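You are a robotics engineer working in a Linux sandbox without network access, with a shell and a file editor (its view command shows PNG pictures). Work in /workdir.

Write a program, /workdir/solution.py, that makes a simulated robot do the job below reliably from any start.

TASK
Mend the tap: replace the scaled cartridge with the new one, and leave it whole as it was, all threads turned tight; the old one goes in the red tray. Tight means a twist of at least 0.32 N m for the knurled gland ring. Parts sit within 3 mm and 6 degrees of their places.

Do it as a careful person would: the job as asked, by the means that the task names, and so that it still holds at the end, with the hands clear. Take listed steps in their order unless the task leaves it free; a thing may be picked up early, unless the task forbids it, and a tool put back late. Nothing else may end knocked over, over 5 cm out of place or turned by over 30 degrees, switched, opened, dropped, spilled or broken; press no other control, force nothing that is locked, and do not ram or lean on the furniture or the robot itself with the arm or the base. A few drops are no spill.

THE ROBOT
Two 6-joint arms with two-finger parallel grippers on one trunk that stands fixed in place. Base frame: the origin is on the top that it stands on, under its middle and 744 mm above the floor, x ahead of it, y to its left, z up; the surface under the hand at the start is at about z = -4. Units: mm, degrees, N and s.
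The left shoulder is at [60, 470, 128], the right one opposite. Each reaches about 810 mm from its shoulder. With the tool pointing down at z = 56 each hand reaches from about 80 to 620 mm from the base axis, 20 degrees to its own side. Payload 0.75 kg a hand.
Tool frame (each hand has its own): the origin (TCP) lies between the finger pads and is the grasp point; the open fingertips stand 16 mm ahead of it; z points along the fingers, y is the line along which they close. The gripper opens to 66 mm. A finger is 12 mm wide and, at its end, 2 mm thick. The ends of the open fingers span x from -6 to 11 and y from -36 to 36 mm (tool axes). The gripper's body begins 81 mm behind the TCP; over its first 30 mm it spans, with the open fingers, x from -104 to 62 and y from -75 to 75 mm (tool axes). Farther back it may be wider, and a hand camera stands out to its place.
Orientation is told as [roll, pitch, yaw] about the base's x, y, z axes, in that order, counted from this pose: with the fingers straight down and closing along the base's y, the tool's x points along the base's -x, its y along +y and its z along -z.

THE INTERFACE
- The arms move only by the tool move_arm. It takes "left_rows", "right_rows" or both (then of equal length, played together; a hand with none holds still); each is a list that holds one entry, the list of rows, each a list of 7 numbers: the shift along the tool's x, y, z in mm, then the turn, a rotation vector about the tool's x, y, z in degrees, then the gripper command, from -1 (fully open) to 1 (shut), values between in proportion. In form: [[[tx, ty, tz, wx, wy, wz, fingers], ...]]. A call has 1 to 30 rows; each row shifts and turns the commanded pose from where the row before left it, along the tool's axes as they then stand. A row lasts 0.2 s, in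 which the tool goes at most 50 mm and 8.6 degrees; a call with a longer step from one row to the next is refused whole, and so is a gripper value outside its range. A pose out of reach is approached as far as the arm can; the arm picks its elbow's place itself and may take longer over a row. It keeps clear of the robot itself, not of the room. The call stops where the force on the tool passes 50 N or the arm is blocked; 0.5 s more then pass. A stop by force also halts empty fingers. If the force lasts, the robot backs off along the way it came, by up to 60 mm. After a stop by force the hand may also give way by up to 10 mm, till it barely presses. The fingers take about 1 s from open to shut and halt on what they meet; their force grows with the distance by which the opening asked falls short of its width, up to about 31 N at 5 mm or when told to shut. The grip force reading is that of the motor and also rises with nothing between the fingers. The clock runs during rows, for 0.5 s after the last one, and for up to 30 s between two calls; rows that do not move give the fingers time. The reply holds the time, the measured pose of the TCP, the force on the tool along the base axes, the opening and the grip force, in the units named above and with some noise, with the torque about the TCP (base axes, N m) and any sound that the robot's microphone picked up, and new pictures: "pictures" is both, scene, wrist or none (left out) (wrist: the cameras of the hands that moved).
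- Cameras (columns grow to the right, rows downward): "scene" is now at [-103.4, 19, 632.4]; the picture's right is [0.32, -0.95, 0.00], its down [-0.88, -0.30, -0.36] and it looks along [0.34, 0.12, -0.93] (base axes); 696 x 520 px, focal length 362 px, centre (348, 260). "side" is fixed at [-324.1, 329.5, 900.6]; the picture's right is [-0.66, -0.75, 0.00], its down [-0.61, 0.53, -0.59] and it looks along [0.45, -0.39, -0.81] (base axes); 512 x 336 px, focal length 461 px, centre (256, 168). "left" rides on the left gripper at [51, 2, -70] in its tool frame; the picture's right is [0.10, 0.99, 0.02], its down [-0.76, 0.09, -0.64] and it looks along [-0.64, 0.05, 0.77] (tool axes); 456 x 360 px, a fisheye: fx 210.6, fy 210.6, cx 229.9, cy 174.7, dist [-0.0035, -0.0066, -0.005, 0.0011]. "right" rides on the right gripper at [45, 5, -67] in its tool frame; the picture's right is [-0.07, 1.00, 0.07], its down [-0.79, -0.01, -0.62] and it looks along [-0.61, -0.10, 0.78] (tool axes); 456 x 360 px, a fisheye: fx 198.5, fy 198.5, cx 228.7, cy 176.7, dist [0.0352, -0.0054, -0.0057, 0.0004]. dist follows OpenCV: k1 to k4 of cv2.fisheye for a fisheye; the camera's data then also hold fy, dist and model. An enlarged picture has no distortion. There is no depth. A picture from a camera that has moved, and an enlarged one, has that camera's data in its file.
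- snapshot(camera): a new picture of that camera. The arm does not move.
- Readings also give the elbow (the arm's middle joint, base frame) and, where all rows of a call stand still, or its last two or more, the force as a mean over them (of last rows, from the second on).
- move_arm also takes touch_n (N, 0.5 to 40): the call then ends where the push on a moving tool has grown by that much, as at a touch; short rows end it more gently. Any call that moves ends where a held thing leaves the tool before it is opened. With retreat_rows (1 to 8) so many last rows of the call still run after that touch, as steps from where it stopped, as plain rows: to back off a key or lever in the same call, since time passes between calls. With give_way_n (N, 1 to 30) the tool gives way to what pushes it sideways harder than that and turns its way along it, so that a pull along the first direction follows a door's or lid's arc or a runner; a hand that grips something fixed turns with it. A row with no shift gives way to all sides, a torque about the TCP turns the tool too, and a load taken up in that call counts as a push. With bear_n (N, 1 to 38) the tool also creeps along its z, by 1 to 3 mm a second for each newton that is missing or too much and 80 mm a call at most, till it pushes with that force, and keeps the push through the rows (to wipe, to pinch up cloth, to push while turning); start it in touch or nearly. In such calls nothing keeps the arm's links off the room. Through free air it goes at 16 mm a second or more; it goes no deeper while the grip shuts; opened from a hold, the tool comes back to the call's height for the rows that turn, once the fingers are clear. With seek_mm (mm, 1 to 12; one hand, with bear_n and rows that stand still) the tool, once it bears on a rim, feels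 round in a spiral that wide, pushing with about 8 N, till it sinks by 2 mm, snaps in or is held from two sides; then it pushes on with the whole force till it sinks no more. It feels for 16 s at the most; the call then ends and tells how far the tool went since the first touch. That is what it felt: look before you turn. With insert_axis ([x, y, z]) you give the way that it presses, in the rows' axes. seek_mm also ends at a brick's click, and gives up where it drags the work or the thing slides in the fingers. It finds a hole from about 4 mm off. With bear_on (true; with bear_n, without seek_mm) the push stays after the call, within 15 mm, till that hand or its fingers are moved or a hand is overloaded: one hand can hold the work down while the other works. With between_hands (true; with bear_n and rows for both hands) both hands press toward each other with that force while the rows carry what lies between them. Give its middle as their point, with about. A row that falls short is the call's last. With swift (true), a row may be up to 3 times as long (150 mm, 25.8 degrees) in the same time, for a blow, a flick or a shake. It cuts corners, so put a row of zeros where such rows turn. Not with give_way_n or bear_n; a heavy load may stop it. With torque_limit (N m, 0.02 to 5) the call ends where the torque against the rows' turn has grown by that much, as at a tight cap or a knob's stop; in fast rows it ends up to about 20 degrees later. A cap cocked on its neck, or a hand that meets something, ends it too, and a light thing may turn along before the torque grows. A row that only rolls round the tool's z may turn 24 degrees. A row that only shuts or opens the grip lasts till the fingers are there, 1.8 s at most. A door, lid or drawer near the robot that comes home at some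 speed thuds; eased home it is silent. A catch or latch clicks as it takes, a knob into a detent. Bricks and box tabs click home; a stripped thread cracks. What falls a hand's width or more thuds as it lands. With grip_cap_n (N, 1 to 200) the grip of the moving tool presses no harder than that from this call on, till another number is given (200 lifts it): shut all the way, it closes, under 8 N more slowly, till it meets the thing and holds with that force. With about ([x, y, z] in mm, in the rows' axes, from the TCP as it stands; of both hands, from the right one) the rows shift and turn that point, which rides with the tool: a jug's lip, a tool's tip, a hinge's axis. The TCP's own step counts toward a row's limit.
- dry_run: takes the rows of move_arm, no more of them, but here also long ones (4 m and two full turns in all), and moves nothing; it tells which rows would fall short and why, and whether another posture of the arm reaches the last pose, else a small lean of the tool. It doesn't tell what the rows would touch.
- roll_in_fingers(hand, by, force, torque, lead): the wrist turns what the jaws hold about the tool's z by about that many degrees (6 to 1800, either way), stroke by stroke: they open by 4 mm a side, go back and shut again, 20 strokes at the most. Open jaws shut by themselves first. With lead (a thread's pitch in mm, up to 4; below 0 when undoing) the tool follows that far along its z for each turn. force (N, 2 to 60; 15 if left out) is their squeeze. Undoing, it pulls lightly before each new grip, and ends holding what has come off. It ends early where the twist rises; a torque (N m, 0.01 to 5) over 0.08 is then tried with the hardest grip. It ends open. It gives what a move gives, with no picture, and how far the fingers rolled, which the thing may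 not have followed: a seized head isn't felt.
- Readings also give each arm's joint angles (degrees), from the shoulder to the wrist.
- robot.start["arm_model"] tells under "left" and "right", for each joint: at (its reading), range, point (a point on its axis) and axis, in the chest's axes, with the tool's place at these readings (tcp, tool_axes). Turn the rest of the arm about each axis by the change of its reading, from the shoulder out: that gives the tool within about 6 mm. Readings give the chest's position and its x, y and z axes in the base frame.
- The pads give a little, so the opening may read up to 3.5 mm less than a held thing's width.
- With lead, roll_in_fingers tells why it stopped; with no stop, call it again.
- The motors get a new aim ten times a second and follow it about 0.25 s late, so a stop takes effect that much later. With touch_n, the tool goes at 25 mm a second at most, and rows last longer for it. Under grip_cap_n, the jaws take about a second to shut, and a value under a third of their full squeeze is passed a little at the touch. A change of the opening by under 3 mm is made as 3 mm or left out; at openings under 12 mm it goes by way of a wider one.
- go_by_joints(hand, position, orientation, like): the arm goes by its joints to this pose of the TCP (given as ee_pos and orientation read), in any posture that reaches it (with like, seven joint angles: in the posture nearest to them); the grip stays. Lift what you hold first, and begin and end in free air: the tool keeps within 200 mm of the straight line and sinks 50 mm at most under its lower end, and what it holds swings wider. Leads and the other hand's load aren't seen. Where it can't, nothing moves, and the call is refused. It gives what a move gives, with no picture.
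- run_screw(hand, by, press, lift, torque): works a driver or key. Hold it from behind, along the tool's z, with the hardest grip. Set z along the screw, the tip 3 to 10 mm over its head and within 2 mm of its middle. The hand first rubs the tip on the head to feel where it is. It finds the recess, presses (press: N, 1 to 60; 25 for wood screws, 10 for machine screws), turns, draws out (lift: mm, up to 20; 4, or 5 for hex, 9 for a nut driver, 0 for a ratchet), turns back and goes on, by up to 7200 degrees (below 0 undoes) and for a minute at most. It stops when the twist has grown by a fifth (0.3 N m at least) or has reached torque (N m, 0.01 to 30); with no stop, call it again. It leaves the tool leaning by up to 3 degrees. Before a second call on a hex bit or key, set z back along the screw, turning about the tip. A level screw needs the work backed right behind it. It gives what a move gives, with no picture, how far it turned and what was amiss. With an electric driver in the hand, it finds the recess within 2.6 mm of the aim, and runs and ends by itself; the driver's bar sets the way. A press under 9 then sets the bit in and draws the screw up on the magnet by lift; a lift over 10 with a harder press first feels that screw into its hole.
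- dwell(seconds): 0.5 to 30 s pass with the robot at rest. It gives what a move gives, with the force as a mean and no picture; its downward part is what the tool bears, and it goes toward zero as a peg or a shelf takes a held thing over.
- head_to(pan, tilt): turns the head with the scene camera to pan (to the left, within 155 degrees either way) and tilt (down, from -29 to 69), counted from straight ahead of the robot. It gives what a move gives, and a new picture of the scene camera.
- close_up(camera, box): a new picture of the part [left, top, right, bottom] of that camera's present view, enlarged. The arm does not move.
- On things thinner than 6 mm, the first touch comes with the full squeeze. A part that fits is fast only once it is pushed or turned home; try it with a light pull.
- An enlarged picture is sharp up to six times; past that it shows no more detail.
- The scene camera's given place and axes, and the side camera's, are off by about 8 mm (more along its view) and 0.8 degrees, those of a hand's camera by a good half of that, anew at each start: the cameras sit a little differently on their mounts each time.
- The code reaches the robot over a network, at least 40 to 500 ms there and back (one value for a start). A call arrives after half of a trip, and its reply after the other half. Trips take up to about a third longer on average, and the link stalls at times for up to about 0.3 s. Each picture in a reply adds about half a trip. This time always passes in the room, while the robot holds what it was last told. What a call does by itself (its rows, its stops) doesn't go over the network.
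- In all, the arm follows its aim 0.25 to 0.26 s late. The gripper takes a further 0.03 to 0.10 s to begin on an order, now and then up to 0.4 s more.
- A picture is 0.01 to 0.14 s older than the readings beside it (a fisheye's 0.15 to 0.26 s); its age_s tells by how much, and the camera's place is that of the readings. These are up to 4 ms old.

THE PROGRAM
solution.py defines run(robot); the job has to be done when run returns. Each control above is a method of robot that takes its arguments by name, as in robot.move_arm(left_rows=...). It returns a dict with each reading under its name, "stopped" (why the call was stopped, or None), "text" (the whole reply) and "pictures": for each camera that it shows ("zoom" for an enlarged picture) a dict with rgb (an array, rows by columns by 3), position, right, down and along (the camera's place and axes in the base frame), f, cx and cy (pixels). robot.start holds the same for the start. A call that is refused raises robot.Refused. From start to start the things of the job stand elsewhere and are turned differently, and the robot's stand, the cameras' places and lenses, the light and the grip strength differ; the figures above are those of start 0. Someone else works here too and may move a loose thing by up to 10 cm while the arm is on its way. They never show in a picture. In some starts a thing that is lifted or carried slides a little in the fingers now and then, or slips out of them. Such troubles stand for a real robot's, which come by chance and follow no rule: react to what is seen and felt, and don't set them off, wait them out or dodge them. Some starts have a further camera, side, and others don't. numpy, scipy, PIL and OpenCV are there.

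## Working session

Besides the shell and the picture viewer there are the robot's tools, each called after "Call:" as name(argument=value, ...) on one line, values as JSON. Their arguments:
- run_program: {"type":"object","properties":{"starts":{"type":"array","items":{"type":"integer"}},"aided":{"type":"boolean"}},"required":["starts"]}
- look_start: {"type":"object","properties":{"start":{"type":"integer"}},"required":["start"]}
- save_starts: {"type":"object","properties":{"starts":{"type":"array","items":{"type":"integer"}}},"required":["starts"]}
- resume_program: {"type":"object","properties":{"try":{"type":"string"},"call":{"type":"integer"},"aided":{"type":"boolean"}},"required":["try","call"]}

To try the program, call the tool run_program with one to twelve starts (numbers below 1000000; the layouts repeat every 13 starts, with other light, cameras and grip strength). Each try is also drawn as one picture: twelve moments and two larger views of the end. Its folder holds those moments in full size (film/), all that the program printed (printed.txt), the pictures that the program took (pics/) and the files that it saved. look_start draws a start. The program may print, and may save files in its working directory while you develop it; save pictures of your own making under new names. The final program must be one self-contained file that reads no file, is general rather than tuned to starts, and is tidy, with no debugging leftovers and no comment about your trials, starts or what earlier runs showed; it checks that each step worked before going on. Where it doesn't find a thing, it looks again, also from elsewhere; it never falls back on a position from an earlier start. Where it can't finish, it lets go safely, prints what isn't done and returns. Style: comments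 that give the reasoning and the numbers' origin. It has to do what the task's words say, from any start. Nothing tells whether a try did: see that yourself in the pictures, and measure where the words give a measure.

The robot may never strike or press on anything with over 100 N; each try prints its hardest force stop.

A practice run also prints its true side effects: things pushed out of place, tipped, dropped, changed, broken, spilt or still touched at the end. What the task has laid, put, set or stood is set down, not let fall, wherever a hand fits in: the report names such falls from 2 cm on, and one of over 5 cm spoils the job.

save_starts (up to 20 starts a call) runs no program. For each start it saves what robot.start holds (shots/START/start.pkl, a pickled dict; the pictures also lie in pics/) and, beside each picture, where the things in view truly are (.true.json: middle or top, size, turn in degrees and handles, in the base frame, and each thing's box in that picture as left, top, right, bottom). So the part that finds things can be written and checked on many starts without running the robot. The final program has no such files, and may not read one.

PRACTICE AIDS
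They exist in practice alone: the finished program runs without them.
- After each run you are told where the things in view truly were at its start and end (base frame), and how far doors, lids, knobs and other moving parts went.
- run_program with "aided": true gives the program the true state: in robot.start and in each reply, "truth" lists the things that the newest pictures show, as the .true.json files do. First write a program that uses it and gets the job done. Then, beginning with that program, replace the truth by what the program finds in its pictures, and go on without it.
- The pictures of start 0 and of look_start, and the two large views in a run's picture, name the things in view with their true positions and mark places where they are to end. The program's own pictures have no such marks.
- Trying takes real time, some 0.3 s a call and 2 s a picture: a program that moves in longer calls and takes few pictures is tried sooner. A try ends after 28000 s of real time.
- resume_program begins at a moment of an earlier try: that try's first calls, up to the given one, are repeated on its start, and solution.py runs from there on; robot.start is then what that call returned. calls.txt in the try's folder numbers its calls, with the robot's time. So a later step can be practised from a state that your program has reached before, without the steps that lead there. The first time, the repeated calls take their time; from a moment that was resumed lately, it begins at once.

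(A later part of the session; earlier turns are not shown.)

Call:
run_program(starts=[697089,268741,775443,753904,860904,550110,214217,404833,862065,179724,657339,608053])

```text
start 697089: the program ran to its end; ended at 722 s after 498 calls; force stops 0; side effects: none; picture: runs/105_start697089/film.png
truly, at the start (base frame, mm): new cartridge middle [49.0, -226.0, 31.0], turned -108.0 degrees; knurled gland ring middle [119.0, -40.0, 99.0], turned -63.0 degrees; blue tap knob middle [119.0, -40.0, 130.0], turned -97.0 degrees; scaled cartridge middle [119.0, -40.0, 101.0], turned -97.0 degrees; red tray top [80.0, 187.0, 4.0], turned -81.0 degrees; leaflet middle [324.0, -73.0, 126.0], turned -104.0 degrees
truly, at the end (base frame, mm): new cartridge middle [119.0, -40.0, 101.0], turned -120.0 degrees; knurled gland ring middle [119.0, -40.0, 98.0], turned -119.0 degrees; blue tap knob middle [119.0, -40.0, 130.0], turned -97.0 degrees; scaled cartridge middle [80.0, 185.0, 35.0], turned -109.0 degrees; red tray top [80.0, 186.0, 4.0], turned -81.0 degrees; leaflet middle [324.0, -73.0, 126.0], turned -104.0 degrees; red tray middle [80.0, 186.0, 15.0], turned -81.0 degrees
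The tap is mended.

start 268741: the program ran to its end; ended at 701 s after 519 calls; force stops 0; side effects: none; picture: runs/105_start268741/film.png
truly, at the start (base frame, mm): new cartridge middle [36.0, -243.0, 24.0], turned -102.0 degrees; knurled gland ring middle [121.0, -21.0, 90.0], turned -5.0 degrees; blue tap knob middle [121.0, -21.0, 122.0], turned -99.0 degrees; red tray top [176.0, 265.0, -4.0], turned -109.0 degrees; leaflet middle [328.0, -225.0, 120.0], turned -85.0 degrees; red tray middle [176.0, 265.0, 7.0], turned -109.0 degrees
truly, at the end (base frame, mm): new cartridge middle [122.0, -21.0, 93.0], turned -116.0 degrees; knurled gland ring middle [121.0, -21.0, 90.0], turned -146.0 degrees; blue tap knob middle [121.0, -21.0, 122.0], turned -99.0 degrees; scaled cartridge middle [174.0, 261.0, 28.0], turned -117.0 degrees; red tray top [177.0, 264.0, -4.0], turned -109.0 degrees; leaflet middle [328.0, -225.0, 120.0], turned -85.0 degrees; red tray middle [177.0, 264.0, 7.0], turned -109.0 degrees
The tap is mended.

start 775443: the program ran to its end; ended at 881 s after 552 calls; force stops 0; side effects: none; picture: runs/105_start775443/film.png
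truly, at the start (base frame, mm): new cartridge middle [140.0, -357.0, 21.0], turned -61.0 degrees; knurled gland ring middle [116.0, -125.0, 87.0], turned -90.0 degrees; blue tap knob middle [116.0, -125.0, 118.0], turned -90.0 degrees; red tray top [92.0, 191.0, -5.0], turned -84.0 degrees; leaflet middle [369.0, -218.0, 133.0], turned -107.0 degrees
truly, at the end (base frame, mm): new cartridge middle [116.0, -125.0, 89.0], turned -42.0 degrees; knurled gland ring middle [116.0, -125.0, 87.0], turned 104.0 degrees; blue tap knob middle [116.0, -125.0, 118.0], turned -80.0 degrees; scaled cartridge middle [90.0, 190.0, 26.0], turned -56.0 degrees; red tray top [92.0, 191.0, -5.0], turned -84.0 degrees; leaflet middle [369.0, -218.0, 133.0], turned -107.0 degrees; red tray middle [92.0, 191.0, 6.0], turned -84.0 degrees
The tap is mended.

start 753904: the program ran to its end; ended at 833 s after 482 calls; force stops 0; side effects: none; picture: runs/105_start753904/film.png
truly, at the start (base frame, mm): new cartridge middle [141.0, -292.0, 24.0], turned -99.0 degrees; knurled gland ring middle [119.0, -126.0, 89.0], turned 15.0 degrees; blue tap knob middle [119.0, -126.0, 119.0], turned -90.0 degrees; scaled cartridge middle [119.0, -126.0, 91.0], turned -90.0 degrees; red tray top [80.0, 201.0, -3.0], turned -50.0 degrees; leaflet middle [379.0, -125.0, 123.0], turned -105.0 degrees
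truly, at the end (base frame, mm): new cartridge middle [118.0, -126.0, 91.0], turned -86.0 degrees; knurled gland ring middle [119.0, -126.0, 88.0], turned -3.0 degrees; blue tap knob middle [119.0, -126.0, 119.0], turned -84.0 degrees; scaled cartridge middle [78.0, 203.0, 28.0], turned 90.0 degrees; red tray top [80.0, 201.0, -3.0], turned -50.0 degrees; leaflet middle [379.0, -125.0, 123.0], turned -105.0 degrees; red tray middle [80.0, 201.0, 9.0], turned -50.0 degrees
The tap is mended.

start 860904: the program ran to its end; ended at 686 s after 485 calls; force stops 0; side effects: none; picture: runs/105_start860904/film.png
truly, at the start (base frame, mm): new cartridge middle [36.0, -243.0, 24.0], turned -102.0 degrees; knurled gland ring middle [121.0, -21.0, 90.0], turned -5.0 degrees; blue tap knob middle [121.0, -21.0, 122.0], turned -99.0 degrees; red tray top [176.0, 265.0, -4.0], turned -109.0 degrees; leaflet middle [328.0, -225.0, 120.0], turned -85.0 degrees; red tray middle [176.0, 265.0, 7.0], turned -109.0 degrees
truly, at the end (base frame, mm): new cartridge middle [122.0, -21.0, 93.0], turned -116.0 degrees; knurled gland ring middle [121.0, -21.0, 90.0], turned -152.0 degrees; blue tap knob middle [121.0, -21.0, 122.0], turned -99.0 degrees; scaled cartridge middle [175.0, 261.0, 28.0], turned 42.0 degrees; red tray top [177.0, 264.0, -4.0], turned -109.0 degrees; leaflet middle [328.0, -225.0, 120.0], turned -85.0 degrees; red tray middle [177.0, 264.0, 7.0], turned -109.0 degrees
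The tap is mended.

start 550110: the program ran to its end; ended at 724 s after 503 calls; force stops 0; side effects: none; picture: runs/105_start550110/film.png
truly, at the start (base frame, mm): new cartridge middle [158.0, -313.0, 22.0], turned -94.0 degrees; knurled gland ring middle [137.0, -90.0, 88.0], turned 109.0 degrees; blue tap knob middle [137.0, -90.0, 119.0], turned -81.0 degrees; red tray top [48.0, 228.0, -6.0], turned -111.0 degrees; leaflet middle [358.0, -244.0, 125.0], turned -69.0 degrees
truly, at the end (base frame, mm): new cartridge middle [137.0, -90.0, 90.0], turned -73.0 degrees; knurled gland ring middle [137.0, -90.0, 87.0], turned 77.0 degrees; blue tap knob middle [137.0, -90.0, 119.0], turned -81.0 degrees; scaled cartridge middle [46.0, 226.0, 26.0], turned -104.0 degrees; red tray top [48.0, 228.0, -6.0], turned -111.0 degrees; leaflet middle [358.0, -244.0, 125.0], turned -69.0 degrees; red tray middle [48.0, 228.0, 5.0], turned -111.0 degrees
The tap is mended.

start 214217: the program ran to its end; ended at 911 s after 605 calls; force stops 0; side effects: none; picture: runs/105_start214217/film.png
truly, at the start (base frame, mm): new cartridge middle [49.0, -226.0, 31.0], turned -108.0 degrees; knurled gland ring middle [119.0, -40.0, 99.0], turned -63.0 degrees; blue tap knob middle [119.0, -40.0, 130.0], turned -97.0 degrees; red tray top [81.0, 187.0, 4.0], turned -81.0 degrees; leaflet middle [324.0, -73.0, 126.0], turned -104.0 degrees
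truly, at the end (base frame, mm): new cartridge middle [118.0, -40.0, 100.0], turned -119.0 degrees; knurled gland ring middle [119.0, -40.0, 98.0], turned -138.0 degrees; blue tap knob middle [119.0, -40.0, 130.0], turned -103.0 degrees; scaled cartridge middle [78.0, 184.0, 35.0], turned 62.0 degrees; red tray top [80.0, 186.0, 4.0], turned -81.0 degrees; leaflet middle [324.0, -73.0, 126.0], turned -104.0 degrees; red tray middle [80.0, 186.0, 15.0], turned -81.0 degrees
Trouble: stopped in row 6 (right hand): the held thing left the tool; the commanded pose is now the measured one
The tap is mended.

start 404833: the program ran to its end; ended at 931 s after 645 calls; force stops 0; side effects: none; picture: runs/105_start404833/film.png
truly, at the start (base frame, mm): new cartridge middle [110.0, -191.0, 28.0], turned -107.0 degrees; knurled gland ring middle [111.0, -55.0, 96.0], turned -99.0 degrees; blue tap knob middle [111.0, -55.0, 129.0], turned -99.0 degrees; red tray top [151.0, 264.0, 0.0], turned -98.0 degrees; leaflet middle [316.0, -243.0, 121.0], turned -82.0 degrees; red tray middle [151.0, 264.0, 11.0], turned -98.0 degrees
truly, at the end (base frame, mm): new cartridge middle [111.0, -55.0, 99.0], turned -75.0 degrees; knurled gland ring middle [111.0, -55.0, 96.0], turned 60.0 degrees; blue tap knob middle [111.0, -55.0, 129.0], turned -99.0 degrees; scaled cartridge middle [148.0, 261.0, 32.0], turned 18.0 degrees; red tray top [151.0, 264.0, 0.0], turned -98.0 degrees; leaflet middle [316.0, -243.0, 121.0], turned -82.0 degrees; red tray middle [151.0, 264.0, 11.0], turned -98.0 degrees
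Trouble: the gland ring is not where it was
The tap is mended.

start 862065: the program ran to its end; ended at 738 s after 505 calls; force stops 1, the hardest at 53 N; side effects: none; picture: runs/105_start862065/film.png
truly, at the start (base frame, mm): new cartridge middle [63.0, -52.0, 26.0], turned -111.0 degrees; knurled gland ring middle [93.0, 119.0, 92.0], turned -154.0 degrees; blue tap knob middle [93.0, 119.0, 122.0], turned -105.0 degrees; red tray top [248.0, 371.0, -1.0], turned -137.0 degrees; red tray middle [248.0, 371.0, 11.0], turned -137.0 degrees
truly, at the end (base frame, mm): new cartridge middle [93.0, 118.0, 93.0], turned 163.0 degrees; knurled gland ring middle [93.0, 119.0, 90.0], turned -84.0 degrees; blue tap knob middle [93.0, 119.0, 122.0], turned -104.0 degrees; scaled cartridge middle [245.0, 371.0, 30.0], turned 116.0 degrees; red tray top [249.0, 370.0, -1.0], turned -137.0 degrees; red tray middle [249.0, 370.0, 11.0], turned -137.0 degrees; leaflet middle [283.0, -86.0, 122.0], turned -87.0 degrees
The tap is mended.

start 179724: the program ran to its end; ended at 676 s after 493 calls; force stops 0; side effects: none; picture: runs/105_start179724/film.png
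truly, at the start (base frame, mm): new cartridge middle [127.0, -345.0, 32.0], turned -115.0 degrees; knurled gland ring middle [128.0, -122.0, 100.0], turned -2.0 degrees; blue tap knob middle [128.0, -122.0, 132.0], turned -93.0 degrees; red tray top [128.0, 156.0, 3.0], turned -61.0 degrees; leaflet middle [401.0, -256.0, 136.0], turned -109.0 degrees
truly, at the end (base frame, mm): new cartridge middle [128.0, -121.0, 102.0], turned -97.0 degrees; knurled gland ring middle [128.0, -122.0, 100.0], turned -89.0 degrees; blue tap knob middle [128.0, -122.0, 132.0], turned -50.0 degrees; scaled cartridge middle [125.0, 155.0, 36.0], turned 105.0 degrees; red tray top [128.0, 156.0, 3.0], turned -61.0 degrees; leaflet middle [401.0, -256.0, 136.0], turned -109.0 degrees; red tray middle [128.0, 156.0, 14.0], turned -61.0 degrees
Trouble: the knob is not where it was
The tap is mended.

start 657339: the program ran to its end; ended at 778 s after 474 calls; force stops 0; side effects: none; picture: runs/105_start657339/film.png
truly, at the start (base frame, mm): new cartridge middle [145.0, -345.0, 28.0], turned -105.0 degrees; knurled gland ring middle [130.0, -104.0, 96.0], turned -88.0 degrees; blue tap knob middle [130.0, -104.0, 129.0], turned -88.0 degrees; red tray top [188.0, 110.0, -1.0], turned -100.0 degrees; leaflet middle [363.0, -194.0, 123.0], turned -70.0 degrees
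truly, at the end (base frame, mm): new cartridge middle [131.0, -104.0, 99.0], turned -82.0 degrees; knurled gland ring middle [130.0, -104.0, 96.0], turned -42.0 degrees; blue tap knob middle [130.0, -104.0, 129.0], turned -86.0 degrees; scaled cartridge middle [185.0, 108.0, 32.0], turned 84.0 degrees; red tray top [188.0, 110.0, -1.0], turned -100.0 degrees; leaflet middle [363.0, -194.0, 123.0], turned -70.0 degrees; red tray middle [188.0, 110.0, 10.0], turned -100.0 degrees
The tap is mended.

start 608053: the program ran to its end; ended at 879 s after 484 calls; force stops 0; side effects: none; picture: runs/105_start608053/film.png
truly, at the start (base frame, mm): new cartridge middle [5.0, -339.0, 23.0], turned -99.0 degrees; knurled gland ring middle [114.0, -108.0, 90.0], turned -91.0 degrees; blue tap knob middle [114.0, -108.0, 122.0], turned -91.0 degrees; scaled cartridge middle [114.0, -108.0, 93.0], turned -91.0 degrees; red tray top [110.0, 204.0, -5.0], turned -86.0 degrees; leaflet middle [342.0, -169.0, 121.0], turned -84.0 degrees
truly, at the end (base frame, mm): new cartridge middle [114.0, -108.0, 93.0], turned -130.0 degrees; knurled gland ring middle [114.0, -108.0, 90.0], turned -119.0 degrees; blue tap knob middle [114.0, -108.0, 122.0], turned -88.0 degrees; scaled cartridge middle [108.0, 203.0, 27.0], turned 96.0 degrees; red tray top [110.0, 204.0, -5.0], turned -86.0 degrees; leaflet middle [342.0, -169.0, 121.0], turned -84.0 degrees; red tray middle [110.0, 204.0, 6.0], turned -86.0 degrees
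The tap is mended.
```

```bash
cd /workdir && cmp solution.py final_104.py && echo "same as tested"; awk 'length>120' solution.py | wc -l; grep -n -E "^(import|from) " solution.py; grep -n -i -E "open\(|pickle|imwrite|imread|truth|debug|trial|earlier run|practice|layout|start [0-9]" solution.py; grep -n "print(" solution.py; ls runs/105_start862065; grep -v -E "^[0-9]+ [0-9.]+ s [a-z_]+$" runs/105_start862065/calls.txt | head; grep -h Trouble runs/104_*/printed.txt runs/105_*/printed.txt | sed 's/row [0-9]* ([a-z]* hand)//' | sort | uniq -c
```

```text
same as tested
0
14:import contextlib
15:import itertools
17:import cv2
18:import numpy as np
19:from scipy import ndimage
20:from scipy.optimize import least_squares
21:from scipy.spatial.transform import Rotation
1813:            print("Trouble:", trouble)
1824:    print("Not done: " + "; ".join(name for name, _ in undone) if undone else "The tap is mended.")
calls.txt
film
film.png
pics
printed.txt
solution.py
      5 Trouble: stopped in : the held thing left the tool; the commanded pose is now the measured one
      2 Trouble: the gland ring is not where it was
      1 Trouble: the knob is not where it was
```

View /workdir/runs/105_start862065/film.png

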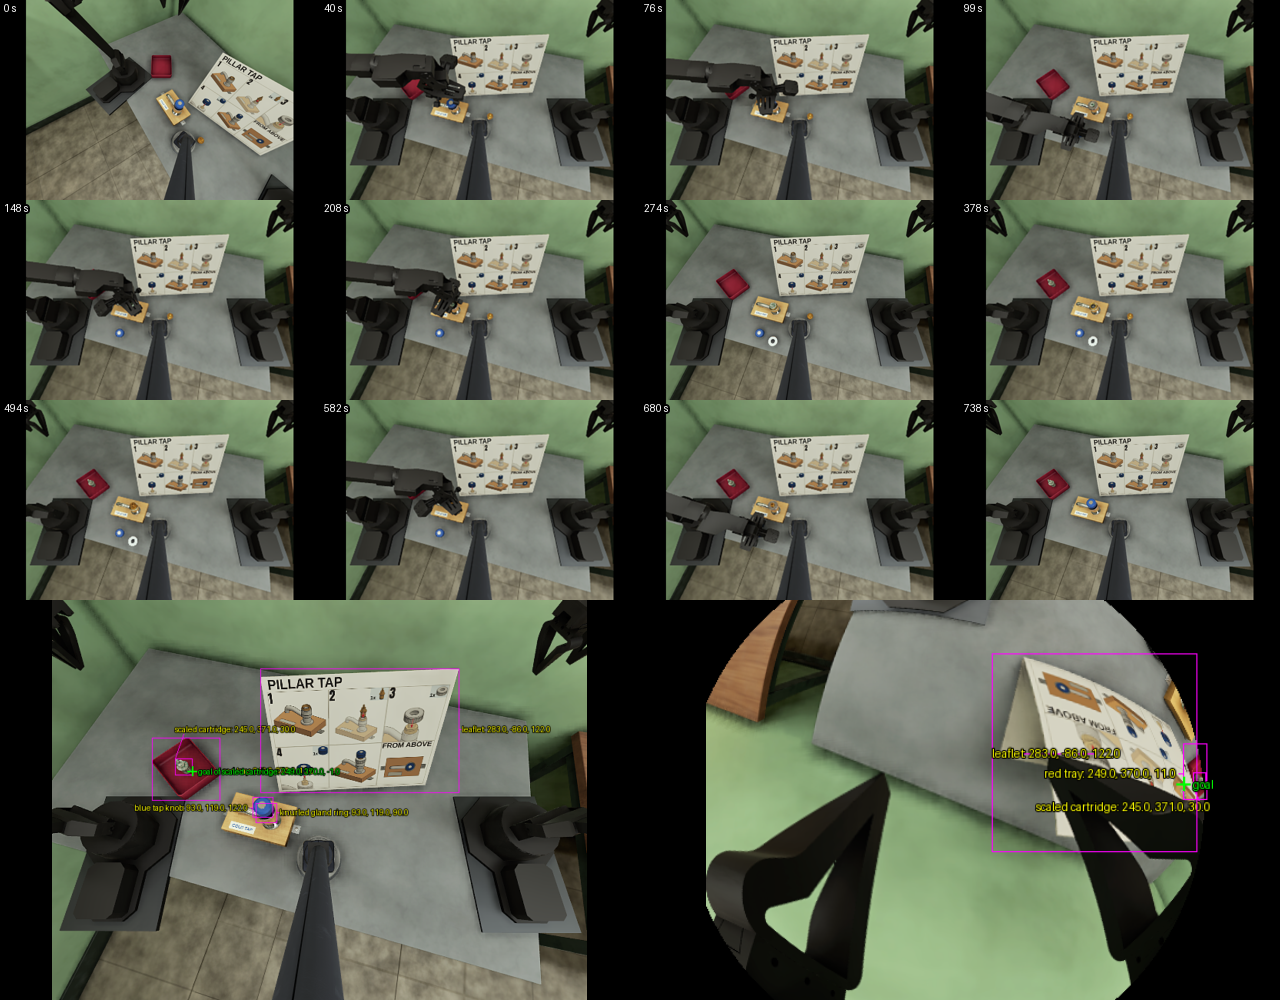

